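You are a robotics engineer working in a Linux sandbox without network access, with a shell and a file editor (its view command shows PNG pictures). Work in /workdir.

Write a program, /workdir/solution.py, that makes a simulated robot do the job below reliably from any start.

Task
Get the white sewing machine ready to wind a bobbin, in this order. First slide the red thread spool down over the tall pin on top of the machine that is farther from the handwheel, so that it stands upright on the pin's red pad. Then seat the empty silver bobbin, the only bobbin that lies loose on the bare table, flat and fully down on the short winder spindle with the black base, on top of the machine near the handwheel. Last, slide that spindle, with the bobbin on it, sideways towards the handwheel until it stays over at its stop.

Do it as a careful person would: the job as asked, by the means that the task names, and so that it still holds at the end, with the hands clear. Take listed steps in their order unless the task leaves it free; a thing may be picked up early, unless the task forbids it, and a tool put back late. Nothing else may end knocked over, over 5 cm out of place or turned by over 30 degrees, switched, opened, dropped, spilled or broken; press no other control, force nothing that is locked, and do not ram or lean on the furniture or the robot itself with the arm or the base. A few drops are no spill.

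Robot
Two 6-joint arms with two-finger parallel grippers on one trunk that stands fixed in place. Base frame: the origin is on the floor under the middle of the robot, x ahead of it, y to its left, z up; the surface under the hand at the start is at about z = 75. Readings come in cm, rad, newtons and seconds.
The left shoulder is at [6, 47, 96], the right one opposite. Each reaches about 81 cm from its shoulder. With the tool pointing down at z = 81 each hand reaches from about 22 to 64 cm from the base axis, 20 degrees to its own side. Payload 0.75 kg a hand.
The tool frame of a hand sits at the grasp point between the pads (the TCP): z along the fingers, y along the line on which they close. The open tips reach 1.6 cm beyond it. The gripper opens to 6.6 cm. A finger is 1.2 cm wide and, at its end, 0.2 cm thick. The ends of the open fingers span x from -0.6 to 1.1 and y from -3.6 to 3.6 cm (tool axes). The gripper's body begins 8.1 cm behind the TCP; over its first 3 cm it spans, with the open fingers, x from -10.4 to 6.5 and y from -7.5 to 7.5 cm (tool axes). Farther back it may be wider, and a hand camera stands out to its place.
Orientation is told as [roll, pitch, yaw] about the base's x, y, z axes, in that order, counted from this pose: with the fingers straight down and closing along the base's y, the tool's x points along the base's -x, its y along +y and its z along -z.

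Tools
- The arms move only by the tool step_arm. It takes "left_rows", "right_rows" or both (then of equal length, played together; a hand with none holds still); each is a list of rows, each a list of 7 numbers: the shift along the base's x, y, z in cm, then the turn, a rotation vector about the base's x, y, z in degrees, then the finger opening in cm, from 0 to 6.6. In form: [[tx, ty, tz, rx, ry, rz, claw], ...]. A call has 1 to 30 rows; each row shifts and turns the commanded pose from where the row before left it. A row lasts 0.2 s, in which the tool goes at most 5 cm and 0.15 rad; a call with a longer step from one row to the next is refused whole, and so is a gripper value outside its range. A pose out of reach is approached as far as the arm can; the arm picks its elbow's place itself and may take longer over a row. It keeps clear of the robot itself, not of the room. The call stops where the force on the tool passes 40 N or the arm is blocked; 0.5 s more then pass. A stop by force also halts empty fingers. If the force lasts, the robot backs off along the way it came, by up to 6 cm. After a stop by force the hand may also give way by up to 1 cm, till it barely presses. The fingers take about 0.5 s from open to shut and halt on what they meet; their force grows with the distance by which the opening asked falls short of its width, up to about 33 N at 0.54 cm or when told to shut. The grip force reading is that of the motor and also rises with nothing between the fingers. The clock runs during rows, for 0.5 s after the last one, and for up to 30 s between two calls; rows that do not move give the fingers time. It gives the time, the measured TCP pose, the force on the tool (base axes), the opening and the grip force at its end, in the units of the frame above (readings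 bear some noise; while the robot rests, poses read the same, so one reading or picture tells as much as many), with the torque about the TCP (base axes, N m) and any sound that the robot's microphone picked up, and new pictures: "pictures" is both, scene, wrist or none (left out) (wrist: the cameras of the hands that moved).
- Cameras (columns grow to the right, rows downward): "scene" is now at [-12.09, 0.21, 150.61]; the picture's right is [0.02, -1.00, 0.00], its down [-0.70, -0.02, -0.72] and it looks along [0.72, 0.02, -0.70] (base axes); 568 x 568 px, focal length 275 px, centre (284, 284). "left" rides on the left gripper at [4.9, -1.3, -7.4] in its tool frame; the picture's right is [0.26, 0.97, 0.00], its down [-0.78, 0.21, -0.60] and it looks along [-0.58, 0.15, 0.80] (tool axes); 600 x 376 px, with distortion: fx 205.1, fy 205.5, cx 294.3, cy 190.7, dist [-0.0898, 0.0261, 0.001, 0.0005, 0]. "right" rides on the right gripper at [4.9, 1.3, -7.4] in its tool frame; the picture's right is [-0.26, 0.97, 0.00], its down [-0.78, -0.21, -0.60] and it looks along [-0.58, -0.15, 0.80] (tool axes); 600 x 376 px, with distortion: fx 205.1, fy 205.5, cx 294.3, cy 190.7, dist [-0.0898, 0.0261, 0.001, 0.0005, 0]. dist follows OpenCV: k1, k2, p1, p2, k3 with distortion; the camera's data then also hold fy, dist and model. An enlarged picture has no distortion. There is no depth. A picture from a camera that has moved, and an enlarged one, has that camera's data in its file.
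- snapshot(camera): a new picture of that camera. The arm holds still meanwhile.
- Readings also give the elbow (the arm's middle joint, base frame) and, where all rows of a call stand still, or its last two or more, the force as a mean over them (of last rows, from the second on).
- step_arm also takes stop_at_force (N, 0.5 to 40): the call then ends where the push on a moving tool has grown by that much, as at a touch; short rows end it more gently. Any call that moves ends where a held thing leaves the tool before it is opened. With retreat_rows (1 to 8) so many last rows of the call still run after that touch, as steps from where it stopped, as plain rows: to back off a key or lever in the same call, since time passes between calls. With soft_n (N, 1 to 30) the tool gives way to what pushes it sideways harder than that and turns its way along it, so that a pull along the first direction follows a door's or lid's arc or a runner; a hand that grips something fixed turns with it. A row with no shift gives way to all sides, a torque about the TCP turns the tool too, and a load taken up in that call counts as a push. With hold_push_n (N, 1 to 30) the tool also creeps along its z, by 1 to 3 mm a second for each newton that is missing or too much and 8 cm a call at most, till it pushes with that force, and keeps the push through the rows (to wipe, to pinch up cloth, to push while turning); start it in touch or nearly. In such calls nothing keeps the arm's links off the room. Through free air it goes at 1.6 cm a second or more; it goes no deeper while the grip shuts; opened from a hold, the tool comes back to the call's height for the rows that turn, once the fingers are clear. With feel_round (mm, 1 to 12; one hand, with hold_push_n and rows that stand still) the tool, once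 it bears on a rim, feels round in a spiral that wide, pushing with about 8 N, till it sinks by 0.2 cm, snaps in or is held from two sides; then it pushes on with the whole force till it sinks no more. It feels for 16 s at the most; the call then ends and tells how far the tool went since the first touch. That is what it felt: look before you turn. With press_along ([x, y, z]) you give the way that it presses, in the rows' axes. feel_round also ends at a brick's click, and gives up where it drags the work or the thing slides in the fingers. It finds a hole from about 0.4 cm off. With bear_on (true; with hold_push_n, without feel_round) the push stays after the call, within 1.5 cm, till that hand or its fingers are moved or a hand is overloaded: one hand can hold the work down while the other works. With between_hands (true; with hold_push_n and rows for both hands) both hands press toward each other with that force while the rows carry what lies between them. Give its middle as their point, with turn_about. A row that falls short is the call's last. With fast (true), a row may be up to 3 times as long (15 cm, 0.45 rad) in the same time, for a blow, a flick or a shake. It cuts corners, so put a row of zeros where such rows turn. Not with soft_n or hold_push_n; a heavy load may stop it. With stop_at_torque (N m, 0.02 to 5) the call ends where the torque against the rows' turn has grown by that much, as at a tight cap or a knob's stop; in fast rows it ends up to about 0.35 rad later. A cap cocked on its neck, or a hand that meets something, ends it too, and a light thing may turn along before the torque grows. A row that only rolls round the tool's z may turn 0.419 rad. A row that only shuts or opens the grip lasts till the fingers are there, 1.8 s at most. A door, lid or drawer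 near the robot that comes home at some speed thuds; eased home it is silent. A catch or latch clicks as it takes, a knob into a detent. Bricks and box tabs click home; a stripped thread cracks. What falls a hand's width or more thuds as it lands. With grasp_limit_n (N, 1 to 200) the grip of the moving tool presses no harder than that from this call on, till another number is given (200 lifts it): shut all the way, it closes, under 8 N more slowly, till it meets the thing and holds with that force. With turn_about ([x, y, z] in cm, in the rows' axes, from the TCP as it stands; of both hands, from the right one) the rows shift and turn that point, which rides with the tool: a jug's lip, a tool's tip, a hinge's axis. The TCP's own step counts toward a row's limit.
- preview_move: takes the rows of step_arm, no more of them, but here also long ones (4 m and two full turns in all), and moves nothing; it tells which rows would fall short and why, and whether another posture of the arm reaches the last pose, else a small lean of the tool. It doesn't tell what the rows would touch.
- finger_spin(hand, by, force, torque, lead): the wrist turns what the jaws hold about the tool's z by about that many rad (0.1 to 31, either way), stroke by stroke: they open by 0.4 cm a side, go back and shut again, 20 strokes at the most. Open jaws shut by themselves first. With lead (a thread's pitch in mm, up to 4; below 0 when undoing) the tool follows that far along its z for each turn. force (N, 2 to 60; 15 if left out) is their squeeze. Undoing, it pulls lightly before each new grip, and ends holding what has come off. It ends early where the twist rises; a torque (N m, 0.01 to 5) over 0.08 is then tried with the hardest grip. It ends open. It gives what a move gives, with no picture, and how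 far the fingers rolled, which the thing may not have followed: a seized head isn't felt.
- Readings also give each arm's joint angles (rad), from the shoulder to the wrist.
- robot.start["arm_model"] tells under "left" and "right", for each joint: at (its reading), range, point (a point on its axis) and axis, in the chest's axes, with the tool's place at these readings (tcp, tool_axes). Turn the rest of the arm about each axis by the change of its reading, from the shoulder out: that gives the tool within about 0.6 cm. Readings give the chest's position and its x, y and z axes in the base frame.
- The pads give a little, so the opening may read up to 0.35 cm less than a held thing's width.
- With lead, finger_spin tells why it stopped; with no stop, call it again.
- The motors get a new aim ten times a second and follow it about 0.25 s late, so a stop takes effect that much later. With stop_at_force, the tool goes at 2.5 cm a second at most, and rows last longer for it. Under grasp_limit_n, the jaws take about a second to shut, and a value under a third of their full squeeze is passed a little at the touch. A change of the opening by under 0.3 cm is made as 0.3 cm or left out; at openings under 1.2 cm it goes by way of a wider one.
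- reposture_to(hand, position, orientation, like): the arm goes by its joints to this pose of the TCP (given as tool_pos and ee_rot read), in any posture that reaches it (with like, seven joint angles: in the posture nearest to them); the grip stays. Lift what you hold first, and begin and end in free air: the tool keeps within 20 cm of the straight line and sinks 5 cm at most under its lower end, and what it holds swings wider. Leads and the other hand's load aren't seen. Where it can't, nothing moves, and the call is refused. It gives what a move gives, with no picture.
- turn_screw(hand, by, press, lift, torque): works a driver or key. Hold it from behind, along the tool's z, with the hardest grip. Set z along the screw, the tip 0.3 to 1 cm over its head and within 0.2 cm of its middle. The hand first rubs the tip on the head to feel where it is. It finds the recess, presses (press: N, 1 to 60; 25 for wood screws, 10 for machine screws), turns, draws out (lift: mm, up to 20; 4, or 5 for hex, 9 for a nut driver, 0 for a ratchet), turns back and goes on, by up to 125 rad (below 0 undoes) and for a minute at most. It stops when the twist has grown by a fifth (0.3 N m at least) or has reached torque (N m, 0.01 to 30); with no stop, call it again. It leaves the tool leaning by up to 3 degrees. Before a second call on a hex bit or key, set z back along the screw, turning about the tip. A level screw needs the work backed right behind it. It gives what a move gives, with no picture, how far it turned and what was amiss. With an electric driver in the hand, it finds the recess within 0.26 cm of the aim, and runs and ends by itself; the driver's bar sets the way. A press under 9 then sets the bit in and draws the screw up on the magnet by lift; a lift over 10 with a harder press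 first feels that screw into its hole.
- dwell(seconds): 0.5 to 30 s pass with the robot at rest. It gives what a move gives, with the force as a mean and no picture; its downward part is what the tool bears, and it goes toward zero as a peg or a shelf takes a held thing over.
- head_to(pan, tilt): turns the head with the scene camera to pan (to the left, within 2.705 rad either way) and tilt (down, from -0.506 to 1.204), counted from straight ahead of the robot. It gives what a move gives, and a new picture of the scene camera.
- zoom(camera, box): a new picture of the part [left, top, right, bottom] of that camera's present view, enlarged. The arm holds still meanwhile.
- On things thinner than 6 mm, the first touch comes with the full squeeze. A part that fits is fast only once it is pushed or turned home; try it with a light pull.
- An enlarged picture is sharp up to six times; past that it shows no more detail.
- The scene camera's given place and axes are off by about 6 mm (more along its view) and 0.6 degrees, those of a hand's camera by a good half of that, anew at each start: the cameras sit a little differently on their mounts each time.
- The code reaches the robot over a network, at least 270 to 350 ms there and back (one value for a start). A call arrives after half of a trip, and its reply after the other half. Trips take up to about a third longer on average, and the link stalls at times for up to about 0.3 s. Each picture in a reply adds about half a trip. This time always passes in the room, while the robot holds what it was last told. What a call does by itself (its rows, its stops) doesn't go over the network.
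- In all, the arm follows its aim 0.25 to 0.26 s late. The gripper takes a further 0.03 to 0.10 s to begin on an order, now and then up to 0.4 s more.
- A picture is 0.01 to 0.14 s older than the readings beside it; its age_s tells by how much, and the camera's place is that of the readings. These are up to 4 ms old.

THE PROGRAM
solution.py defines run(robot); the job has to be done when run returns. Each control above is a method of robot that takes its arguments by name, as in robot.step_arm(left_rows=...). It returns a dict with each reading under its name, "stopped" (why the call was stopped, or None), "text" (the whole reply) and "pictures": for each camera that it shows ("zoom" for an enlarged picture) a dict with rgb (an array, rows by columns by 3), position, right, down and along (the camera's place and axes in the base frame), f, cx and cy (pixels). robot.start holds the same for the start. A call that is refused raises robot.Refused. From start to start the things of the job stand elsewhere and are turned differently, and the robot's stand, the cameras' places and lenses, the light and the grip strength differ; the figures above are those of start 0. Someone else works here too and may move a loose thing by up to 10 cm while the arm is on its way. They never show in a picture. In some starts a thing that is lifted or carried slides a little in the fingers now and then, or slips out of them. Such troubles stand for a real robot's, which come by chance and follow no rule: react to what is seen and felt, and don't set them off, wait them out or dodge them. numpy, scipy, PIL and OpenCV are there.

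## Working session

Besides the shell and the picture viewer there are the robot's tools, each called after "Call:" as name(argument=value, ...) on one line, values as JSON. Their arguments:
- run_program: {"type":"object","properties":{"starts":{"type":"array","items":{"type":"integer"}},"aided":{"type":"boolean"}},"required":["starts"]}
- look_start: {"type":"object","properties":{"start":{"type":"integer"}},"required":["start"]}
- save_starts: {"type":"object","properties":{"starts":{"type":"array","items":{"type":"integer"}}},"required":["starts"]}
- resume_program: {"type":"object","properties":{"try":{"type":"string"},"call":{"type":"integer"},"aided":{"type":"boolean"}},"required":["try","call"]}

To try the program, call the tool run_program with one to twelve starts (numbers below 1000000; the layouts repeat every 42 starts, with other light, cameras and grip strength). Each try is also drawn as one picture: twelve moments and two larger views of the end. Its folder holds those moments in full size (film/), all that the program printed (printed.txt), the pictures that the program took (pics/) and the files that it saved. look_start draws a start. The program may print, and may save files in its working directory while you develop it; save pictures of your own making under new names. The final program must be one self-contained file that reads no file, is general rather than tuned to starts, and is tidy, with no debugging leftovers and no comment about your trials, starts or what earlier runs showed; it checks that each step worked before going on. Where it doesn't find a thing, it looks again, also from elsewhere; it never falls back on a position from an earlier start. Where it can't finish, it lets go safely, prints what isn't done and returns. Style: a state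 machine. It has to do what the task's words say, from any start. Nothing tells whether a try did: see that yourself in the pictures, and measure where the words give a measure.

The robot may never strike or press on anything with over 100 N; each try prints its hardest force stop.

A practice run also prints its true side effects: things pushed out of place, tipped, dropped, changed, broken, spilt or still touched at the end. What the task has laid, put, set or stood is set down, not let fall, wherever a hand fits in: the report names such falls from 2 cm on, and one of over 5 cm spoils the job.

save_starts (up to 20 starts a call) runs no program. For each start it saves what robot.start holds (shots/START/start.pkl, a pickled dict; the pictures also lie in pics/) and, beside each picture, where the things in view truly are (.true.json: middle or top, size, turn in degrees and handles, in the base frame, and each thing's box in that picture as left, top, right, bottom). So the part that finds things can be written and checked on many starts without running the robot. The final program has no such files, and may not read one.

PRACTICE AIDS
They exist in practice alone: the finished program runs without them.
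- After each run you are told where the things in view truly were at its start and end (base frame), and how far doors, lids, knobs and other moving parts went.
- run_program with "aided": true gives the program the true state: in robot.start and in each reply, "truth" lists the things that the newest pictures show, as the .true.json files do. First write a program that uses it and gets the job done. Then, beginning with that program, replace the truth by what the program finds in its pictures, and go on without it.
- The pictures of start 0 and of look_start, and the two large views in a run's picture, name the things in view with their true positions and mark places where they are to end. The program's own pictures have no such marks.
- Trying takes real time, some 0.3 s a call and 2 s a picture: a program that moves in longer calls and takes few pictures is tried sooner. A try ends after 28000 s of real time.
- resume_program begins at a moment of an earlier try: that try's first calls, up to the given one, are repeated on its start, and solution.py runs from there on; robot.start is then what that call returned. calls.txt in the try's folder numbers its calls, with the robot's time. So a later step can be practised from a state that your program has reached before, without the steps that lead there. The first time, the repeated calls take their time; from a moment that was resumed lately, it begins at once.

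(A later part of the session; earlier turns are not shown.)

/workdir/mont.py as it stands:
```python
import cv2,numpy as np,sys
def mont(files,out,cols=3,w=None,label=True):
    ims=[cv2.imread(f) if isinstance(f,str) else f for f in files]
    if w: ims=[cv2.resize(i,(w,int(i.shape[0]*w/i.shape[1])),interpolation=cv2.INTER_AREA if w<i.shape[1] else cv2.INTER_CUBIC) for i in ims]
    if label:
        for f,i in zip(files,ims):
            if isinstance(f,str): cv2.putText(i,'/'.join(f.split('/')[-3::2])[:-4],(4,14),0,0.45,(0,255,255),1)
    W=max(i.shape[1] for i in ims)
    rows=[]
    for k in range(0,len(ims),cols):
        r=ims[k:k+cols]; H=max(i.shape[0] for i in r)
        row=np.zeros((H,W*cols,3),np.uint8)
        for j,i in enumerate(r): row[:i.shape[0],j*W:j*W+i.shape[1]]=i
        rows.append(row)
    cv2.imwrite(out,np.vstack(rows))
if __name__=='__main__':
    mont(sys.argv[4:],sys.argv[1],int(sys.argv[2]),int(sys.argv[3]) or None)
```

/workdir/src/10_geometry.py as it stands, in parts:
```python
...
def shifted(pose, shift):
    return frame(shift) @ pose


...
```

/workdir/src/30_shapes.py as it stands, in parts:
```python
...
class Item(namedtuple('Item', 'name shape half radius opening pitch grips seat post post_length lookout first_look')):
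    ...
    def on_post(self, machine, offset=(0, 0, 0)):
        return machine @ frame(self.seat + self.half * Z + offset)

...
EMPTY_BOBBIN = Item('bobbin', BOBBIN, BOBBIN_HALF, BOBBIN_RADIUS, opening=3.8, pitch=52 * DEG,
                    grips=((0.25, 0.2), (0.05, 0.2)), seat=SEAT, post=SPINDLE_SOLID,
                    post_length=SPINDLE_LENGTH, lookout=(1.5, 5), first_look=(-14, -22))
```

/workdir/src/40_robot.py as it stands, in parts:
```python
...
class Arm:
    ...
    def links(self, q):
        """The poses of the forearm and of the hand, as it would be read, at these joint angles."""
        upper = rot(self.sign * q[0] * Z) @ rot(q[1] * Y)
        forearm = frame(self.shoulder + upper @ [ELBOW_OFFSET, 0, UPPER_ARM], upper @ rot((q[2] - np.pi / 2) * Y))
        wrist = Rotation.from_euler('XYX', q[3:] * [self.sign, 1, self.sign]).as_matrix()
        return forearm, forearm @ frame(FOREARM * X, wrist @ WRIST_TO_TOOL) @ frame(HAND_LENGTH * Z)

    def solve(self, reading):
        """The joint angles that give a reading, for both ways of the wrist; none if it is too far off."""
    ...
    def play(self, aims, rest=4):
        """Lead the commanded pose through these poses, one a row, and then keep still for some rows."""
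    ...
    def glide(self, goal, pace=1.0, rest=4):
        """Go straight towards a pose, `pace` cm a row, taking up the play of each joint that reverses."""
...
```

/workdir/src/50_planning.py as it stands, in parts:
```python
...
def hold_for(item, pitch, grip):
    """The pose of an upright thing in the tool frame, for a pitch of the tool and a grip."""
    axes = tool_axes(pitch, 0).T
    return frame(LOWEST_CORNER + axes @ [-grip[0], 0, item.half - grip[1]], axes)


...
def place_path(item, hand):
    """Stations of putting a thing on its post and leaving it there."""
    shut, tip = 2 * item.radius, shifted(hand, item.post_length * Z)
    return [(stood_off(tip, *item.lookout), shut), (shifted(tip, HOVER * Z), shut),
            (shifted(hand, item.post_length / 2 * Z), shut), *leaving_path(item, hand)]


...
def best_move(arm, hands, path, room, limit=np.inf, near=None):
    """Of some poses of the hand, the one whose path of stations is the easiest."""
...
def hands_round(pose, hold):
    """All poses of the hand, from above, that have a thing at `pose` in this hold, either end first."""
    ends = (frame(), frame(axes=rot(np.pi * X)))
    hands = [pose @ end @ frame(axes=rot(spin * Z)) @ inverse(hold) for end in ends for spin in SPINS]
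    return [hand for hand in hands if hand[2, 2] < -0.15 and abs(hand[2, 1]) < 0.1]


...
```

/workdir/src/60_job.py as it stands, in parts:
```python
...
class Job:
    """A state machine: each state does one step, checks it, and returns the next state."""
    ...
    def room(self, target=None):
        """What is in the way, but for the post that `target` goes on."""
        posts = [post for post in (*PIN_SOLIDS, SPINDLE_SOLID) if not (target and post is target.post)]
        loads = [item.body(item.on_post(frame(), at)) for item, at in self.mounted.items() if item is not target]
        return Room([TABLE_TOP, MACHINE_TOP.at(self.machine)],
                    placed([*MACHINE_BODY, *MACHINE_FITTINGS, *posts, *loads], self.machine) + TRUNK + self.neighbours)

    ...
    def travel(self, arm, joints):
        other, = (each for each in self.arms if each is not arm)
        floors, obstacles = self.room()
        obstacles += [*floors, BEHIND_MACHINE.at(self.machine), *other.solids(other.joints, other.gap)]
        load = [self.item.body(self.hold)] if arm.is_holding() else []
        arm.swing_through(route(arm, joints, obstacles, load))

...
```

```bash
cd /workdir && cat src/50_planning* src/55_search*
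```

```text
# ---------------------------------------------------------------- planning

PITCHES = np.array([12, 16, 20, 24, 28, 32, 36, 41, 46, 52, 60, 70, 80, 90, 105]) * DEG
SPINS = np.arange(36) * 10 * DEG
LOWEST_CORNER = np.array([0.9, 0.0, 1.6])
HOVER, LOOSE, AIR = 2.0, 0.9, 3.5

# Floors may be come close to; from obstacles the hand should keep its distance.
Room = namedtuple('Room', 'floors obstacles')
Move = namedtuple('Move', 'cost hand joints')
Plan = namedtuple('Plan', 'cost arm hold pick place')


def hold_for(item, pitch, grip):
    """The pose of an upright thing in the tool frame, for a pitch of the tool and a grip."""
    axes = tool_axes(pitch, 0).T
    return frame(LOWEST_CORNER + axes @ [-grip[0], 0, item.half - grip[1]], axes)


def backed(hand, back, up=0.0):
    return shifted(hand, up * Z - back * hand[:3, 2])


def stood_off(hand, back, up):
    return shifted(hand, up * Z - back * level(heading(hand[:3, 2])))


def pick_path(item, hand):
    """Stations of a pick, each a pose of the hand and an opening."""
    return [(backed(hand, 8, 5), item.opening), (backed(hand, 3, 0.6), item.opening), (hand, item.opening),
            (shifted(hand, 6 * Z), 2 * item.radius)]


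def place_path(item, hand):
    """Stations of putting a thing on its post and leaving it there."""
    shut, tip = 2 * item.radius, shifted(hand, item.post_length * Z)
    return [(stood_off(tip, *item.lookout), shut), (shifted(tip, HOVER * Z), shut),
            (shifted(hand, item.post_length / 2 * Z), shut), *leaving_path(item, hand)]


def set_down_path(item, hand):
    return [(shifted(hand, 6 * Z), 2 * item.radius), *leaving_path(item, hand)]


def leaving_path(item, hand):
    return [(pose, 2 * item.radius + LOOSE) for pose in (hand, backed(hand, 3, 1), backed(hand, 6, 4))]


def joint_distance(a, b):
    return np.linalg.norm((a - b) * [1, 1, 1, 0.5, 0.5, 0.3])


def strain(q):
    """How awkward a posture is: near a limit, stretched out, or with the wrist's rolls in line."""
    margin = np.minimum(q - JOINT_LOW, JOINT_HIGH - q).min()
    if margin < 0.05 or abs(q[4]) < 0.2 or q[2] < 0.4:
        return np.inf
    return (10 * max(0, 0.3 - margin) ** 2 + 10 * max(0, 0.55 - abs(q[4])) ** 2 + 10 * max(0, 1.05 - q[2]) ** 2
            + 0.05 * (q[3] ** 2 + q[5] ** 2))


def path_joints(arm, poses, near):
    """The least strained joint angles along some poses without a flip of the wrist, and their strain."""
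    ways = []
    for pose in poses:
        ways.append(arm.postures(pose))
        if not ways[-1]:
            return np.inf, None
    paths = [path for path in np.swapaxes(ways, 0, 1) if abs(np.diff(path, axis=0)).max(initial=0) < 1.2]
    costs = [max(map(strain, path)) + (0 if near is None else 0.25 * joint_distance(path[-1], near)) for path in paths]
    return min(zip(costs, paths), key=lambda option: option[0], default=(np.inf, None))


def crowding(arm, q, gap, room):
    """What a posture costs for coming near things."""
    solids = arm.solids(q, gap)
    space = clearance(solids, room.obstacles, 2.0)
    if space < 0.15 or clearance(solids, room.floors, 0.5) < 0.1:
        return np.inf
    return 0.6 / space - 0.3


def best_move(arm, hands, path, room, limit=np.inf, near=None):
    """Of some poses of the hand, the one whose path of stations is the easiest."""
    options = []
    for hand in hands:
        poses, gaps = zip(*path(hand))
        cost, joints = path_joints(arm, poses, near)
        options.append((cost, hand, joints, gaps))
    best = Move(limit, None, None)
    for cost, hand, joints, gaps in sorted(options, key=lambda option: option[0]):
        if cost >= best.cost:
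            break
        worst = 0.0
        for k in np.argsort([arm.links(q)[1][2, 3] for q in joints]):
            worst = max(worst, crowding(arm, joints[k], gaps[k], room))
            if cost + worst >= best.cost:
                break
        else:
            best = Move(cost + worst, hand, joints)
    return best if best.hand is not None else None


def hands_round(pose, hold):
    """All poses of the hand, from above, that have a thing at `pose` in this hold, either end first."""
    ends = (frame(), frame(axes=rot(np.pi * X)))
    hands = [pose @ end @ frame(axes=rot(spin * Z)) @ inverse(hold) for end in ends for spin in SPINS]
    return [hand for hand in hands if hand[2, 2] < -0.15 and abs(hand[2, 1]) < 0.1]


def plan_transfer(arms, item, start, goal, goal_path, room, goal_room):
    """The easiest arm, hold and poses to take a thing from `start` to `goal`, or None."""
    holds = sorted(((6 * (pitch - item.pitch) ** 2 + 0.4 * k, pitch, grip)
                    for pitch in PITCHES for k, grip in enumerate(item.grips)))
    best = Plan(8.0, None, None, None, None)
    for (cost, pitch, grip), arm in itertools.product(holds, arms):
        hold = hold_for(item, pitch, grip)
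        place = best_move(arm, hands_round(goal, hold), lambda hand: goal_path(item, hand), goal_room, best.cost - cost)
        pick = place and best_move(arm, hands_round(start, hold), lambda hand: pick_path(item, hand), room,
                                   best.cost - cost - place.cost, place.joints[0])
        if pick:
            best = Plan(cost + place.cost + pick.cost, arm, hold, pick, place)
    return best if best.arm else None


def plan_look(arms, target, room):
    """An arm, and its joint angles, whose camera looks down on a place; None if there is none."""
    options = []
    for arm in arms:
        out = heading(target - arm.shoulder)
        turns = [tool_axes(pitch * DEG, out + aside * DEG) for pitch in (55, 70, 85) for aside in (-50, -25, 0, 25, 50)]
        hands = [frame(target - axes @ [-2, 0, distance], axes) for axes in turns for distance in (18, 26)]
        move = best_move(arm, hands, lambda hand: [(hand, WIDE_OPEN)], room, 3.0)
        if move:
            options.append((move.cost, arm, move.joints[0]))
    return min(options, key=lambda option: option[0])[1:] if options else None


def waypoints(arm, ends, chance):
    """Postures to pass through: first above the ends and nearer the shoulder, then scattered between them."""
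    for end in ends:
        hand = arm.hand_at(end)
        out = heading(hand[:3, 3] - arm.shoulder)
        for rise, closer, pitch in itertools.product((7, 16, 28), (0, 12), (None, 60 * DEG)):
            via = frame(hand[:3, 3] + rise * Z - closer * level(out), tool_axes(pitch, out) if pitch else hand[:3, :3])
            yield min(arm.postures(via), key=lambda q: abs(q - end).sum(), default=end)
    while True:
        yield ends[0] + chance.uniform() * (ends[1] - ends[0]) + chance.normal(0, [0.3, 0.45, 0.35, 0.3, 0.5, 0.3])


def route(arm, goal, obstacles, load=()):
    """Postures to swing through so as to reach the joint angles `goal` well clear of everything."""
    def space(q):
        return clearance(arm.solids(q, max(arm.claw, arm.gap), load), obstacles, 4.0)

    def is_free(i, j):
        steps = np.linspace(nodes[i], nodes[j], 3 + int(abs(nodes[i] - nodes[j]) @ [14, 14, 12, 5, 6, 3]))
        places = np.array([arm.links(q)[1][:3, 3] for q in steps])
        wanted = np.min([spaces[k] - 0.3 + 0.15 * np.linalg.norm(places - places[end], axis=1)
                         for k, end in ((i, 0), (j, -1))], axis=0).clip(max=AIR)
        return all(space(q) >= least for q, least in zip(steps[1:-1], wanted[1:-1]))

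    nodes, free = [arm.joints, goal], {}
    spaces = [space(q) for q in nodes]
    sides = [arm.hand_at(q)[1, 3] for q in nodes]
    low, high = [18, min(sides) - 15, TABLE + 9], [60, max(sides) + 15, 135]
    vias = waypoints(arm, nodes[:2], np.random.default_rng(0))
    for count in (0, 60, 150, 400):
        for q in itertools.islice(vias, count):
            place = arm.hand_at(q)[:3, 3]
            if (min(*(q - JOINT_LOW), *(JOINT_HIGH - q)) > 0.1 and q[2] > 0.8 and (low < place).all()
                    and (place < high).all() and space(q) >= AIR):
                nodes.append(q)
                spaces.append(AIR)
        lengths = np.array([[0.3 + joint_distance(a, b) for b in nodes] for a in nodes])
        for _ in range(80):
            for edge in free:
                lengths[edge] *= free[edge]
            before = dijkstra(lengths, indices=1, return_predecessors=True)[1]
            path = [0]
            while before[path[-1]] >= 0:
                path.append(before[path[-1]])
            if len(path) == 1:
                break
            for i, j in itertools.pairwise(path):
                if (i, j) not in free:
                    free[i, j] = free[j, i] = is_free(i, j)
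                if not free[i, j]:
                    break
            else:
                return [nodes[k] for k in path[1:]]
    raise Setback(f'no free way for the {arm.side} arm')


# ---------------------------------------------------------------- finding things in pictures

GOOD = 0.5
CELL = 10.0


def machine_guesses(picture):
    """Poses of the machine that would explain two red spots at the height of its top, the likeliest first."""
    view = View(picture, camera_pose(picture))
    grid = np.stack(np.meshgrid(np.arange(20, 90, 0.25), np.arange(-90, 90, 0.25), PAD_HEIGHT), -1)[:, :, 0]
    redness = tones(view.sample(view.project(grid)))[..., 0]
    spots = cv2.GaussianBlur(redness, (0, 0), 3) - cv2.GaussianBlur(redness, (0, 0), 7)
    peaks = (spots == cv2.dilate(spots, np.ones((11, 11)))) & (spots > 0.04)
    pairs = [(min(s, t), frame(a, rot((heading(a - b) - np.pi / 2) * Z)))
             for (s, a), (t, b) in itertools.permutations(zip(spots[peaks], grid[peaks]), 2)
             if abs(np.linalg.norm(a - b) + PINS[1]) < 0.8]
    pairs.sort(key=lambda pair: -pair[0])
    return [pose for _, pose in pairs if pose[:2, 0] @ pose[:2, 3] > 0]


def machine_in(view, guess, doubt, turn, pivot=None):
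    """The fit of the machine's top in a view, for a guess that is `doubt` cm and `turn` rad off at the most."""
    middle = carry(guess, TOP_MIDDLE)
    depth = doubt / np.linalg.norm(middle - view.eye)
    guesses = [turned(pose, yaw * Z, middle) for yaw in (-turn, 0, turn) for pose in
               view.variants(TOP, guess, np.linspace(-depth, depth, 7), (-turn, -turn / 2, 0, turn / 2, turn))]
    return view.matches(TOP, guesses, Slack(turn, doubt, pivot), view.span(doubt, middle) + turn * view.focal, tries=6)[0]


def on_post_in(view, item, machine):
    """The item's offset from its seat if the view shows it on its post, else None."""
    slides = (0, WINDER_TRAVEL / 2, WINDER_TRAVEL) if item is EMPTY_BOBBIN else (0,)
    slack = Slack(2 * DEG, [0.04, 0.2, 0.3], axes=machine[:3, :3])
    fit = max((view.refine(item.shape, item.on_post(machine, (0, -slid, height)), slack, (5, 3, 2, 2))
               for slid in slides for height in np.arange(0, 1.3, 0.3)), key=lambda fit: fit.quality)
    return item.offset(machine, fit.pose) if is_item(view, item, fit) else None


def is_item(view, item, fit):
    """Whether a fit shows that very item: red thread on the spool, a bare hub on the bobbin."""
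    if fit.quality < GOOD:
        return False
    if item is EMPTY_BOBBIN:
        return fit.support.get('hole', 1) > 0.3
    axis = carry(fit.pose, np.linspace(-1.5 * Z, 1.5 * Z, 9))
    skin = axis + item.radius * unit(np.cross(np.cross(fit.pose[:3, 2], view.eye - axis), fit.pose[:3, 2]))
    skin = skin[view.shows(skin)]
    red, green, blue = np.median(view.sample(view.project(skin)), axis=0) + 4 if len(skin) else (1, 1, 1)
    return red > 1.6 * max(green, blue) and green < 1.5 * blue


def stances(item, spot, fallen):
    """The ways in which the item may rest on a spot."""
    lying = [frame(spot + item.radius * Z, rot(level(a) * np.pi / 2)) for a in np.arange(12) * np.pi / 12]
    return [frame(spot + item.half * Z)] + (lying if fallen else [])


def resting_fits(view, shape, item, spots, fallen):
    """The best fit of a thing that rests near each of the spots, the best of all first."""
    slack = Slack(np.array([1.2, 1.2, 15]) * DEG, [1.5, 1.5, 0.6])
    fits = [view.matches(shape, stances(item, spot, fallen), slack, view.span(0.7 * CELL, spot), Z)[0] for spot in spots]
    return sorted(fits, key=lambda fit: -fit.quality)


def patch(centre):
    """Spots that together cover a square round a place."""
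    return centre + CELL * np.array([(i, j, 0) for i in (-1, 0, 1) for j in (-1, 0, 1)])


def at_rest(pose):
    """The small turn that makes a thing at this pose stand exactly upright, or lie exactly level."""
    axis = pose[:3, 2]
    return swing(axis, np.sign(axis[2]) * Z if abs(axis[2]) > 0.7 else unit(axis * [1, 1, 0]))
```

```bash
cd /workdir && cat src/60_job* src/99_debug* && cat exp/f1.py build.sh dev.py
```

```text
# ---------------------------------------------------------------- the job

MOST_SETBACKS = 14
SEATED = 0.12


class Job:
    """A state machine: each state does one step, checks it, and returns the next state."""

    def __init__(self, robot):
        self.head, self.arms = Head(robot), [Arm(robot, side) for side in ('left', 'right')]
        self.machine = None         # its pose as the head sees it
        self.mounted = {}           # the items on their posts, with their offsets from the seats
        self.neighbours = []        # other things that stand near the item
        self.last_seen, self.decoys, self.handled = {}, [], set()
        self.item = self.pose = None            # what is being worked on, and where the head sees it
        self.arm = self.hold = self.hand = None  # who does it, the item's pose in its hand, the hand's goal
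        self.site = None            # the machine's pose as that hand's camera sees it
        self.spot = None            # where the item is to be set down on the table, if it is
        self.setbacks = 0

    def run(self):
        state = self.survey
        while state:
            try:
                state = state()
            except Setback as setback:
                print(f'{state.__name__}: {setback}')
                self.setbacks += 1
                state = (None if state == self.give_up else self.recover if self.setbacks < MOST_SETBACKS
                         else self.give_up)
        print('Not done: ' + '; '.join(self.undone()) if self.undone() else 'The machine is ready to wind a bobbin.')

    def undone(self):
        steps = {'the red spool on its pin': self.is_seated(RED_SPOOL),
                 'the bobbin on the winder': self.is_seated(EMPTY_BOBBIN),
                 'the winder over at its stop': self.slid() > WINDER_TRAVEL - 0.15}
        return [step for step, done in steps.items() if not done]

    def is_seated(self, item):
        return item in self.mounted and self.mounted[item][2] < SEATED

    def slid(self):
        return -self.mounted[EMPTY_BOBBIN][1] if EMPTY_BOBBIN in self.mounted else 0.0

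    # ---- the surroundings

    def room(self, target=None):
        """What is in the way, but for the post that `target` goes on."""
        posts = [post for post in (*PIN_SOLIDS, SPINDLE_SOLID) if not (target and post is target.post)]
        loads = [item.body(item.on_post(frame(), at)) for item, at in self.mounted.items() if item is not target]
        return Room([TABLE_TOP, MACHINE_TOP.at(self.machine)],
                    placed([*MACHINE_BODY, *MACHINE_FITTINGS, *posts, *loads], self.machine) + TRUNK + self.neighbours)

    def blockers(self):
        """What may hide a loose thing from a camera."""
        return placed(MACHINE_BODY, self.machine) + TRUNK[:1]

    def travel(self, arm, joints):
        other, = (each for each in self.arms if each is not arm)
        floors, obstacles = self.room()
        obstacles += [*floors, BEHIND_MACHINE.at(self.machine), *other.solids(other.joints, other.gap)]
        load = [self.item.body(self.hold)] if arm.is_holding() else []
        arm.swing_through(route(arm, joints, obstacles, load))

    def park(self, arm):
        if abs(arm.joints - arm.resting()).max() > 0.1:
            self.travel(arm, arm.resting())

    # ---- looking for the item

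    def searches(self, near):
        """Views that cover the table, nearest to a place first, each with the spots on which it may show the item."""
        centres = sorted((np.array([x, y, TABLE]) for x in (33, 60) for y in np.arange(-70, 71, 28)),
                         key=lambda centre: np.linalg.norm(centre - near))
        patches = [patch(centre) for centre in (near, *centres)]
        if self.item in self.handled:
            ledges = [(-2, y, z) for z, ys in ((-0.1, (-10, 0, 10, 17)), (-21.4, (4, 12, 20))) for y in ys]
            patches.insert(1, carry(self.machine, ledges))
        for spots in patches:
            yield self.head.look(spots.mean(0), 20, self.blockers()), spots
            if spots is patches[0]:
                yield from self.close_look(spots)
        for spots in patches[1:]:
            yield from self.close_look(spots)

    def close_look(self, spots):
        look = plan_look(self.arms, spots.mean(0), self.room())
        if look:
            self.arm, joints = look
            self.travel(self.arm, joints)
            view = self.arm.look(np.vstack([ball(spot, 4) for spot in spots]), self.blockers())
            self.park(self.arm)
            yield view, spots

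    def note_neighbours(self):
        place = np.append(self.pose[:2, 3], TABLE)
        view = self.head.look(place, 18, self.blockers())
        fits = resting_fits(view, ANY_SPOOL, RED_SPOOL, patch(place), False)
        self.neighbours = [RED_SPOOL.body(fit.pose) for fit in fits
                           if fit.quality > GOOD and np.linalg.norm((fit.pose - self.pose)[:2, 3]) > 2]

    # ---- what the working hand sees

    def sight_item(self, pose, doubt):
        """The resting item's pose for this hand, near the given one."""
        arm, item = self.arm, self.item
        view = arm.look(item.surroundings(pose, doubt))
        depth = doubt / np.linalg.norm(pose[:3, 3] - arm.place + 10 * arm.pose[:3, 2])
        fit = view and view.matches(
            item.shape, view.variants(item.shape, pose, np.linspace(-depth, depth, 7) / 1.5, np.linspace(-2, 2, 5) * doubt * DEG),
            Slack(5 * DEG, 2.0), view.span(doubt, pose[:3, 3]), tries=5)[0]
        if not fit or not is_item(view, item, fit):
            self.decoys.append(self.pose[:3, 3])
            raise Setback(f'the {item.name} isn\'t where it was')
        turn = at_rest(fit.pose)
        arm.untwist(turn)
        seen = turned(fit.pose, turn, arm.place)
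        axis = seen[:3, 2] * np.sign(seen[:3, 2] @ pose[:3, 2])
        return frame(seen[:3, 3], rot(swing(pose[:3, 2], axis)) @ pose[:3, :3])

    def sight_hold(self):
        """Look at how the item sits in the fingers; whether that is as was thought."""
        arm, item = self.arm, self.item
        if not arm.is_holding():
            raise Setback(f'the {item.name} isn\'t in the hand')
        pose, axes = arm.pose @ self.hold, arm.pose[:3, :3]
        view = arm.look(item.surroundings(pose, 1.2))
        slack = Slack(np.array([3, 10, 3]) * DEG, [0.5, 0.2, 0.5], arm.place, axes)
        for tilts in (np.arange(-12, 13, 4), np.arange(-87, 88, 6)):
            guesses = [turned(guess, tilt * DEG * axes[:, 1], pose[:3, 3]) for tilt in tilts
                       for guess in view.variants(item.shape, pose, np.linspace(-0.1, 0.1, 7))]
            fit = view.matches(item.shape, guesses, slack, view.span(1.2, pose[:3, 3]), view.pose[:3, 2], tries=6)[0]
            if fit.quality > GOOD + 0.1:
                break
        if fit.quality < GOOD:
            raise Setback(f'the {item.name} can\'t be made out in the hand')
        return self.note_hold(fit.pose)

    def note_hold(self, pose):
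        old, seen = self.hold, inverse(self.arm.pose) @ pose
        turn = swing(old[:3, 2], seen[:3, 2] * np.sign(seen[:3, 2] @ old[:3, 2]))
        self.hold = frame(seen[:3, 3], rot(turn) @ old[:3, :3])
        return np.linalg.norm(turn) < 4 * DEG and np.linalg.norm((seen - old)[:3, 3]) < 0.3

    def note_site(self, fit):
        if fit.quality < GOOD:
            raise Setback('the machine\'s top can\'t be made out')
        turn = rotvec(self.machine[:3, :3] @ fit.pose[:3, :3].T)
        self.arm.untwist(turn)
        self.site = turned(fit.pose, turn, self.arm.place)

    def site_view(self, points):
        loads = [item.body(item.on_post(self.site, at)) for item, at in self.mounted.items() if item is not self.item]
        return self.arm.look(points, loads)

    def measure(self):
        """The held item's offset from its seat, from one picture of both."""
        arm, item = self.arm, self.item
        pose = arm.pose @ self.hold
        view = self.site_view(np.vstack([item.surroundings(pose, 0.3), ball(carry(self.site, item.seat), 2.0)]))
        held = view.refine(item.shape, pose, Slack(3 * DEG, 0.2))
        if held.quality < GOOD + 0.1 or not self.note_hold(held.pose):
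            raise Setback(f'the {item.name} has shifted in the hand')
        view.blockers.append(item.body(held.pose))
        slack = Slack(0.7 * DEG, 0.2, held.pose[:3, 3])
        self.note_site(max((view.refine(TOP, guess, slack, (14, 8, 5, 3, 2, 2))
                            for guess in view.variants(TOP, self.site, (-0.02, 0, 0.02))), key=lambda fit: fit.quality))
        return item.offset(self.site, arm.pose @ self.hold)

    def hand_over_post(self, height):
        """The hand's pose that has the item upright with its foot so high over the seat."""
        axis = self.hand[:3, :3] @ self.hold[:3, 2]
        hand = frame(axes=rot(swing(axis, np.sign(axis[2]) * Z)) @ self.hand[:3, :3])
        return shifted(hand, (self.item.on_post(self.site, height * Z) - hand @ self.hold)[:3, 3])

    # ---- the states

    def survey(self):
        for arm in self.arms:
            arm.claw = WIDE_OPEN
            for pitch in (60 * DEG, 35 * DEG, 10 * DEG):
                if not arm.calibrated:
                    arm.swing_through([arm.resting(pitch)])
                    arm.calibrate()
        for pan in (0, -0.5, 0.5):
            for guess in machine_guesses(self.head.lens if pan == 0 else self.head.turn(pan, 0.7))[:5]:
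                fit = machine_in(self.head.look(carry(guess, TOP_MIDDLE), 10), guess, 5.0, 4 * DEG)
                if fit.quality > GOOD:
                    self.machine = frame([*fit.pose[:2, 3], PAD_HEIGHT], rot(heading(fit.pose[:3, 0]) * Z))
                    return self.inspect
        raise Setback('no sewing machine in sight')

    def inspect(self):
        """With the arms out of the way, see how far the job has got and choose what comes next."""
        view = self.head.look(carry(self.machine, TOP_MIDDLE), 10)
        top = machine_in(view, self.machine, 2.5, 1.5 * DEG)
        offsets = {item: on_post_in(view, item, top.pose) for item in (RED_SPOOL, EMPTY_BOBBIN)}
        self.mounted = {item: offset for item, offset in offsets.items() if offset is not None}
        if not self.undone():
            return None
        self.item = EMPTY_BOBBIN if self.is_seated(RED_SPOOL) else RED_SPOOL
        if self.item not in self.mounted:
            return self.find
        self.pose = self.item.on_post(self.machine, self.mounted[self.item])
        return self.plan

    def find(self):
        item = self.item
        near = self.last_seen.get(item, carry(self.machine, [*item.first_look, 0]))
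        for view, spots in self.searches(np.append(near[:2], TABLE)):
            for fit in resting_fits(view, item.shape, item, spots, item in self.handled) if view else ():
                if is_item(view, item, fit) and all(np.linalg.norm(fit.pose[:3, 3] - at) > 2 for at in self.decoys):
                    self.pose = turned(fit.pose, at_rest(fit.pose), fit.pose[:3, 3])
                    floor = min(spots[:, 2], key=lambda z: abs(z - self.pose[2, 3]))
                    self.pose[2, 3] = floor + (item.half if abs(self.pose[2, 2]) > 0.7 else item.radius)
                    self.last_seen[item] = self.pose[:3, 3]
                    self.note_neighbours()
                    return self.plan
        self.decoys = []
        raise Setback(f'the {item.name} is nowhere to be seen')

    def plan(self):
        item, self.spot = self.item, None
        goal, goal_room = item.on_post(self.machine), self.room(item)
        room = goal_room if item in self.mounted else self.room()
        plan = plan_transfer(self.arms, item, self.pose, goal, place_path, room, goal_room)
        if not plan:
            raise Setback(f'no way to bring the {item.name} to its post')
        self.arm, self.hand = plan.arm, plan.pick.hand
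        self.arm.claw = item.opening
        self.travel(self.arm, plan.pick.joints[0])
        return self.grasp

    def grasp(self):
        arm, item = self.arm, self.item
        self.hold = inverse(self.hand) @ self.pose
        pose = self.sight_item(self.sight_item(self.pose, 4.5), 0.8)
        for back, up, leeway in ((3, 1.2, 0.3), (0.3, 0.3, 0.15), (0, 0, 0.1)):
            arm.settle(backed(pose @ inverse(self.hold), back, up), leeway, leeway, 5 * leeway)
            pose = self.sight_item(pose, 0.5 + 2 * leeway)
        self.hold, self.decoys = inverse(arm.pose) @ pose, []
        self.handled.add(item)
        arm.set_claw(0)
        self.sight_hold()
        arm.glide(shifted(arm.pose, 6 * Z))
        return self.carry

    def carry(self):
        arm, item = self.arm, self.item
        self.sight_hold()
        move = best_move(arm, hands_round(item.on_post(self.machine), self.hold), lambda hand: place_path(item, hand),
                         self.room(item), near=arm.joints)
        if not move:
            raise Setback(f'the {item.name} can\'t be put on in this grip')
        self.hand, self.site = move.hand, self.machine
        self.travel(arm, move.joints[0])
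        if not self.sight_hold():
            return self.carry
        view = self.site_view(ball(carry(self.site, TOP_MIDDLE), 9))
        view.blockers.append(item.body(arm.pose @ self.hold))
        self.note_site(machine_in(view, self.site, 3.0, 5 * DEG, arm.place))
        return self.thread

    def thread(self):
        arm, item = self.arm, self.item
        arm.settle(self.hand_over_post(item.post_length + 2.5), 0.3, 0.5, 1.5)
        return self.experiment

    def release(self):
        arm, item = self.arm, self.item
        arm.set_claw(2 * item.radius + LOOSE)
        arm.glide(backed(arm.pose, 3, 1))
        arm.glide(backed(arm.pose, 3, 3))
        self.mounted[item] = np.zeros(3)
        self.park(arm)
        return self.inspect

    def recover(self):
        if self.machine is None:
            return self.survey
        arm = self.arm
        if arm and arm.is_holding():
            arm.glide(shifted(arm.pose, 3 * Z))
            return self.carry
        for arm in self.arms:
            self.park(arm)
        return self.inspect

    def give_up(self):
        return None


def run(robot):
    Job(robot).run()


# ---- dev only
import pickle, traceback
np.set_printoptions(precision=2, suppress=True, linewidth=200)
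_LOG, _FITS = [], []
class _Spy:
    def __init__(s, robot): s.robot, s.start, s.Refused, s.calls, s.last = robot, robot.start, robot.Refused, 0, robot.start
    def __getattr__(s, name):
        def call(**kw):
            try: r = getattr(s.robot, name)(**kw); s.calls += 1
            except s.Refused as e:
                print('   ! refused', name, e); _LOG.append(('refused ' + name, kw, {})); raise
            if 'left_tool_pos' in r: s.last = r
            known = ('left_', 'right_', 'chest', 'head pan', 'time_s', 'text', 'pictures', 'stopped', 'truth', 'left joints allow', 'right joints allow', 'stops so far')
            extra = {k: v for k, v in r.items() if not k.startswith(known)}
            if extra and name not in ('preview_move', 'zoom', 'snapshot'): print('   !', s.calls, name, str(extra)[:200])
            _LOG.append((name, kw, {k: v for k, v in r.items() if k != 'pictures'}))
            return r
        return call
_init = View.__init__
def _view_init(s, picture, pose, blockers=()):
    _init(s, picture, pose, blockers); s.n = len(_FITS)
    _FITS.append(dict(call=len(_LOG), picture=picture, pose=pose, blockers=[(b.normals, b.offsets) for b in blockers], fits=[]))
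View.__init__ = _view_init
_refine = View.refine
def _view_refine(s, shape, pose, prior, *a, **k):
    fit = _refine(s, shape, pose, prior, *a, **k)
    _FITS[s.n]['fits'].append(dict(guess=pose, pose=fit.pose, quality=fit.quality, support=fit.support, pixels=s.trace(shape, fit.pose)[1].astype(np.float32), prior=(prior.pivot, prior.stiffness)))
    return fit
View.refine = _view_refine
def _truth(job, names=None):
    r = job.head.robot.snapshot(camera='scene'); th = r.get('truth') or job.head.robot.start.get('truth') or []
    pin = [t for t in job.head.robot.start.get('truth', []) if t['name'] == 'left spool pin']
    if not pin: return None
    M = frame(pin[0]['top'], rot(Z * (pin[0]['yaw'] + 90) * DEG))
    for t in th:
        if t['name'] == {'red spool': 'thread spool', 'bobbin': 'empty bobbin'}[job.item.name]:
            return (carry(inverse(M), t['centre']) - job.item.seat - job.item.half * Z).round(1), t['tilt']
_EVENTS = []
def _wrap(name):
    f = getattr(Job, name)
    def g(s, *a, **k):
        _EVENTS.append((len(_LOG), len(_FITS), name, s.item and s.item.name))
        return f(s, *a, **k)
    g.__name__ = name
    setattr(Job, name, g)
for _n in 'survey inspect find plan grasp carry thread lower release slide set_down recover give_up'.split():
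    if hasattr(Job, _n): _wrap(_n)
_run = run
def run(robot):
    try: _run(_Spy(robot))
    except BaseException: print(traceback.format_exc()[-900:])
    finally: pickle.dump(dict(log=_LOG, views=_FITS, events=_EVENTS), open('log.pkl', 'wb'))


def experiment(self):
    arm, item, robot = self.arm, self.item, self.arm.robot
    def show(tag):
        off = self.measure()
        print(tag, off.round(2), ((arm.pose @ self.hold)[:2, 2] / DEG).round(1), 'lag', round((arm.aim - arm.reading)[2, 3], 2), robot.last[arm.side + '_force'], f'{_FITS[-1]["fits"][0]["quality"]:.2f} {max(f["quality"] for f in _FITS[-1]["fits"][1:]):.2f}')
        return off
    for h in (1.5, 0.8, 0.3):
        off = show('down')
        arm.glide(shifted(self.hand_over_post(min(item.post_length + h, off[2] - 0.15)), [0.15, 0.15, 0]), 0.3)
    show('pre')
    r = robot.step_arm(**{arm.side + '_rows': [[0] * 6 + [0.0]] * 5}, hold_push_n=6, feel_round=4, press_along=[0, 0, -1])
    arm.take(r)
    print({k: v for k, v in r.items() if not k.startswith(('left', 'right', 'chest', 'head', 'text', 'pictures', 'truth'))})
    print(r['text'][:300])
    show('post'); print(_truth(self))
    print(robot.preview_move(**{arm.side + '_rows': [[0] * 6 + [0.0]]})['text'][:300])
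    arm.play([], 3); show('still')
    raise SystemExit
Job.experiment = experiment
_inspect = Job.inspect
def inspect(self):
    _inspect(self)
    print('machine', self.machine[:3, 3], self.mounted)
    self.item = EMPTY_BOBBIN
    return self.find
Job.inspect = inspect
#!/bin/bash
# ./build.sh [exp file]  -> dev build;  ./build.sh final -> final build
cd /workdir
if [ "$1" = final ]; then cat src/[1-8]*.py > solution.py
elif [ -n "$1" ]; then cat src/[1-8]*.py $1 src/99_debug.py > solution.py
else cat src/[1-8]*.py src/99_debug.py > solution.py; fi
python3 -m py_compile solution.py && wc solution.py
"""dev helpers: load production parts, draw overlays"""
import glob,pickle,sys
from mont import mont
for _f in sorted(glob.glob('/workdir/src/[0-8]*.py')): exec(compile(open(_f).read(),_f,'exec'),globals())
np.set_printoptions(precision=3,suppress=True,linewidth=160)
def overlay(view,items,scale=1,crop=None,gain=1.5,text=''):
    im=np.clip(view.rgb[:,:,::-1]*gain,0,255).astype(np.uint8)
    o=np.zeros(2)
    if crop is not None:
        c=np.array(crop).astype(int); im=im[max(c[1],0):c[3],max(c[0],0):c[2]]; o=np.maximum(c[:2],0)
    im=cv2.resize(im,None,fx=scale,fy=scale,interpolation=cv2.INTER_CUBIC)
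    for shape,pose,col in items:
        line,px,n=view.trace(shape,pose)
        for p in px: cv2.circle(im,tuple((((p-o+.5)*scale-.5)*16).astype(int).tolist()),16,col,-1,cv2.LINE_AA,4)
    if text: cv2.putText(im,text,(4,14),0,0.45,(0,255,255),1)
    return im
def load(run): return pickle.load(open(f'/workdir/runs/{run}/log.pkl','rb'))
import json
class Fake:
    def __init__(s,start): s.start=start
def start_truth(n):
    th=json.load(open(f'/workdir/shots/{n}/pics/000_scene.true.json'))['things']
    pin=[t for t in th if t['name']=='left spool pin'][0]; M=frame(pin['top'],rot(Z*(pin['yaw']+90)*DEG))
    teal=carry(M,[-9.1,37.8,-27.2])
    sp=[np.array(t['centre']) for t in th if t['name']=='thread spool' and np.linalg.norm(t['centre']-teal)>1]
    bo=[np.array(t['centre']) for t in th if t['name']=='empty bobbin']
    return M,(sp or [None])[0],(bo or [None])[0],teal
def sheet(run,sel=None,cols=4,w=450,out='/workdir/view/a.png',least=0.0,every=False):
    V=load(run)['views']; ims=[]
    for i,v in enumerate(V):
        if sel is not None and i not in sel: continue
        im=np.clip(v['picture']['rgb'][:,:,::-1]*1.5,0,255).astype(np.uint8).copy()
        F=[f for f in v['fits'] if f['quality']>=least]
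        if F and not every: F=[max(F,key=lambda f:f['quality'])]
        for f in F:
            for p in f['pixels']: cv2.circle(im,tuple((p*16).astype(int).tolist()),20,(0,255,0),-1,cv2.LINE_AA,4)
        cv2.putText(im,f"{i} c{v['call']} "+' '.join(f"{f['quality']:.2f}" for f in F[:5]),(4,20),0,0.7,(0,255,255),2)
        ims.append(im)
    mont(ims,out,cols,w)
```

```bash
cd /workdir && cat > exp/g1.py <<'EOF'


def inspect(self):
    item = self.item = EMPTY_BOBBIN
    hold = hold_for(item, item.pitch, item.grips[0])
    best = None
    for arm in self.arms:
        move = best_move(arm, hands_round(item.on_post(self.machine), hold), lambda hand: place_path(item, hand), self.room(item))
        if move and (not best or move.cost < best[0].cost): best = move, arm
    move, arm = best
    self.travel(arm, move.joints[0])
    arm.glide(shifted(arm.pose, -1.0 * Z))
    near = lambda pose: min(arm.solve(pose), key=lambda q: abs(q - arm.joints).sum())
    out = []
    for j, s, n in ((4, .002, 8), (3, .002, 6), (0, .001, 10), (1, .003, 12), (2, .003, 9)):
        for d in [1] * n + [-1] * (2 * n) + [1] * n:
            q = near(arm.aim); q[j] += d * s
            arm.play([arm.links(q)[1]], 2)
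            out.append((j, q, near(arm.reading), arm.place))
    pickle.dump(out, open('g1.pkl', 'wb'))
    print(arm.side, arm.joints)
    raise SystemExit
Job.inspect = inspect
EOF
./build.sh exp/g1.py
```

```text
 1375  8097 66086 solution.py
```

Call:
run_program(starts=[2,5], aided=true)

```text
start 2: the program ran to its end; ended at 284 s after 187 calls; force stops 0; side effects: none; picture: runs/022_start2/film.png
truly, at the start (base frame, cm): thread spool middle [33.9, 42.1, 77.4], turned -85.0 degrees; left spool pin top [45.1, 8.2, 104.6], turned -90.0 degrees; empty bobbin middle [32.2, -15.2, 75.6], turned -66.0 degrees; winder bobbin seat top [43.3, -0.4, 104.9], turned -90.0 degrees; tension dial middle [40.3, 26.4, 99.0], turned to 60.0 degrees (shut 0.0, open 160.0); take-up lever middle [39.6, 23.9, 98.6], slid to -0.0 (shut -5.0, open 3.0); carrying handle middle [39.6, 12.5, 105.0], turned to -0.0 degrees (shut 0.0, open 90.0); thread spool middle [36.0, 46.0, 77.4], turned -90.0 degrees; tailors chalk middle [28.3, -45.0, 75.3], turned -90.0 degrees; hemmer foot middle [41.5, 23.9, 83.3], turned -98.0 degrees; extension table middle [42.0, 24.5, 79.9], turned -90.0 degrees; button middle [46.5, -41.5, 75.2], turned -60.0 degrees; button middle [44.0, -35.5, 75.2], turned -30.0 degrees
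truly, at the end (base frame, cm): thread spool middle [33.9, 42.1, 77.4], turned -85.0 degrees; left spool pin top [45.1, 8.2, 104.6], turned -90.0 degrees; empty bobbin middle [32.2, -15.2, 75.6], turned -66.0 degrees; winder bobbin seat top [43.3, -0.4, 104.9], turned -90.0 degrees; bobbin winder middle [43.3, -0.4, 104.6], slid to 0.0 (shut 0.0, open 0.8); winder spindle middle [43.3, -0.4, 105.3], turned to -0.0 degrees (shut 0.0, open 360.0); length dial middle [37.9, 0.7, 99.3], turned to 110.0 degrees (shut 0.0, open 220.0); handwheel middle [43.3, -7.1, 99.0], turned to -0.0 degrees (shut 0.0, open 360.0); carrying handle middle [39.6, 12.5, 105.0], turned to -0.0 degrees (shut 0.0, open 90.0); pattern dial middle [36.7, 0.7, 90.0], turned to 0.0 degrees (shut 0.0, open 280.0); sewing machine middle [42.0, 13.0, 92.4], turned -90.0 degrees; reverse lever middle [36.9, 0.7, 85.3], slid to -0.0 (shut 0.0, open 1.1); take-up lever middle [39.6, 23.9, 98.6], slid to -0.0 (shut -5.0, open 3.0); tension dial middle [40.3, 26.4, 99.0], turned to 60.0 degrees (shut 0.0, open 160.0); sewing machine cord middle [55.1, -11.0, 80.3]; hemmer foot middle [41.5, 23.9, 83.3], turned -98.0 degrees
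truly, parts that move: tension dial turns from 0 (shut) to 160 (open) degrees: 60 at the start, 60 to 60 on the way, 60 at the end; take-up lever slides from -50 (shut) to 30 (open) mm: -0 at the start, -0 to -0 on the way, -0 at the end; carrying handle turns from 0 (shut) to 90 (open) degrees: -0 at the start, -0 to -0 on the way, -0 at the end; bobbin winder slides from 0 (shut) to 8 (open) mm: 0 at the start, 0 to 0 on the way, 0 at the end; winder spindle turns from 0 (shut) to 360 (open) degrees: -0 at the start, -0 to -0 on the way, -0 at the end; length dial turns from 0 (shut) to 220 (open) degrees: 110 at the start, 110 to 110 on the way, 110 at the end; handwheel turns from 0 (shut) to 360 (open) degrees: -0 at the start, -0 to -0 on the way, -0 at the end; pattern dial turns from 0 (shut) to 280 (open) degrees: 0 at the start, 0 to 0 on the way, 0 at the end
right [ 0.81  0.41  0.93  0.27  1.2  -0.44]
Traceback (most recent call last):
  File "solution.py", line 1373, in run
    try: _run(_Spy(robot))
         ~~~~^^^^^^^^^^^^^
  File "solution.py", line 1298, in run
    Job(robot).run()
    ~~~~~~~~~~~~~~^^
  File "solution.py", line 1029, in run
    state = state()
  File "solution.py", line 1366, in g
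    return f(s, *a, **k)
  File "solution.py", line 1320, in inspect
    raise SystemExit
SystemExit

start 5: the program ran to its end; ended at 274 s after 189 calls; force stops 0; side effects: none; picture: runs/022_start5/film.png
truly, at the start (base frame, cm): thread spool middle [30.3, 35.2, 77.4], turned 2.0 degrees; left spool pin top [50.1, 3.2, 104.6], turned -90.0 degrees; empty bobbin middle [33.0, -18.5, 75.6], turned 102.0 degrees; winder bobbin seat top [48.3, -5.4, 104.9], turned -90.0 degrees; tension dial middle [45.3, 21.4, 99.0], turned to 60.0 degrees (shut 0.0, open 160.0); thread spool middle [41.0, 41.0, 77.4], turned -90.0 degrees; tailors chalk middle [33.3, -50.0, 75.3], turned -90.0 degrees; handwheel middle [48.3, -12.1, 99.0], turned to -0.0 degrees (shut 0.0, open 360.0); carrying handle middle [44.6, 7.5, 105.0], turned to -0.0 degrees (shut 0.0, open 90.0); stubby screwdriver middle [33.0, 65.0, 76.6], turned -90.0 degrees; lint brush middle [25.0, 65.1, 75.3], turned -90.0 degrees
truly, at the end (base frame, cm): thread spool middle [30.3, 35.2, 77.4], turned 2.0 degrees; left spool pin top [50.1, 3.2, 104.6], turned -90.0 degrees; empty bobbin middle [33.0, -18.5, 75.6], turned 102.0 degrees; winder bobbin seat top [48.3, -5.4, 104.9], turned -90.0 degrees; bobbin winder middle [48.3, -5.4, 104.6], slid to 0.0 (shut 0.0, open 0.8); winder spindle middle [48.3, -5.4, 105.3], turned to -0.0 degrees (shut 0.0, open 360.0); length dial middle [42.9, -4.3, 99.3], turned to 110.0 degrees (shut 0.0, open 220.0); handwheel middle [48.3, -12.1, 99.0], turned to -0.0 degrees (shut 0.0, open 360.0); carrying handle middle [44.6, 7.5, 105.0], turned to -0.0 degrees (shut 0.0, open 90.0); pattern dial middle [41.7, -4.3, 90.0], turned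 to 0.0 degrees (shut 0.0, open 280.0); sewing machine middle [47.0, 8.0, 92.4], turned -90.0 degrees; reverse lever middle [41.9, -4.3, 85.3], slid to -0.0 (shut 0.0, open 1.1); tension dial middle [45.3, 21.4, 99.0], turned to 60.0 degrees (shut 0.0, open 160.0); needle bar middle [47.9, 19.8, 89.3], slid to 0.63 (shut -1.7, open 1.7); sewing machine cord middle [60.1, -16.0, 80.3]; hemmer foot middle [46.5, 18.9, 83.3], turned -98.0 degrees
truly, parts that move: tension dial turns from 0 (shut) to 160 (open) degrees: 60 at the start, 60 to 60 on the way, 60 at the end; handwheel turns from 0 (shut) to 360 (open) degrees: -0 at the start, -0 to -0 on the way, -0 at the end; carrying handle turns from 0 (shut) to 90 (open) degrees: -0 at the start, -0 to -0 on the way, -0 at the end; bobbin winder slides from 0 (shut) to 8 (open) mm: 0 at the start, 0 to 0 on the way, 0 at the end; winder spindle turns from 0 (shut) to 360 (open) degrees: -0 at the start, -0 to -0 on the way, -0 at the end; length dial turns from 0 (shut) to 220 (open) degrees: 110 at the start, 110 to 110 on the way, 110 at the end; pattern dial turns from 0 (shut) to 280 (open) degrees: 0 at the start, 0 to 0 on the way, 0 at the end; reverse lever slides from 0 (shut) to 11 (open) mm: -0 at the start, -0 to -0 on the way, -0 at the end
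right [ 0.7   0.4   0.95  0.23  1.17 -0.36]
Traceback (most recent call last):
  File "solution.py", line 1373, in run
    try: _run(_Spy(robot))
         ~~~~^^^^^^^^^^^^^
  File "solution.py", line 1298, in run
    Job(robot).run()
    ~~~~~~~~~~~~~~^^
  File "solution.py", line 1029, in run
    state = state()
  File "solution.py", line 1366, in g
    return f(s, *a, **k)
  File "solution.py", line 1320, in inspect
    raise SystemExit
SystemExit
```

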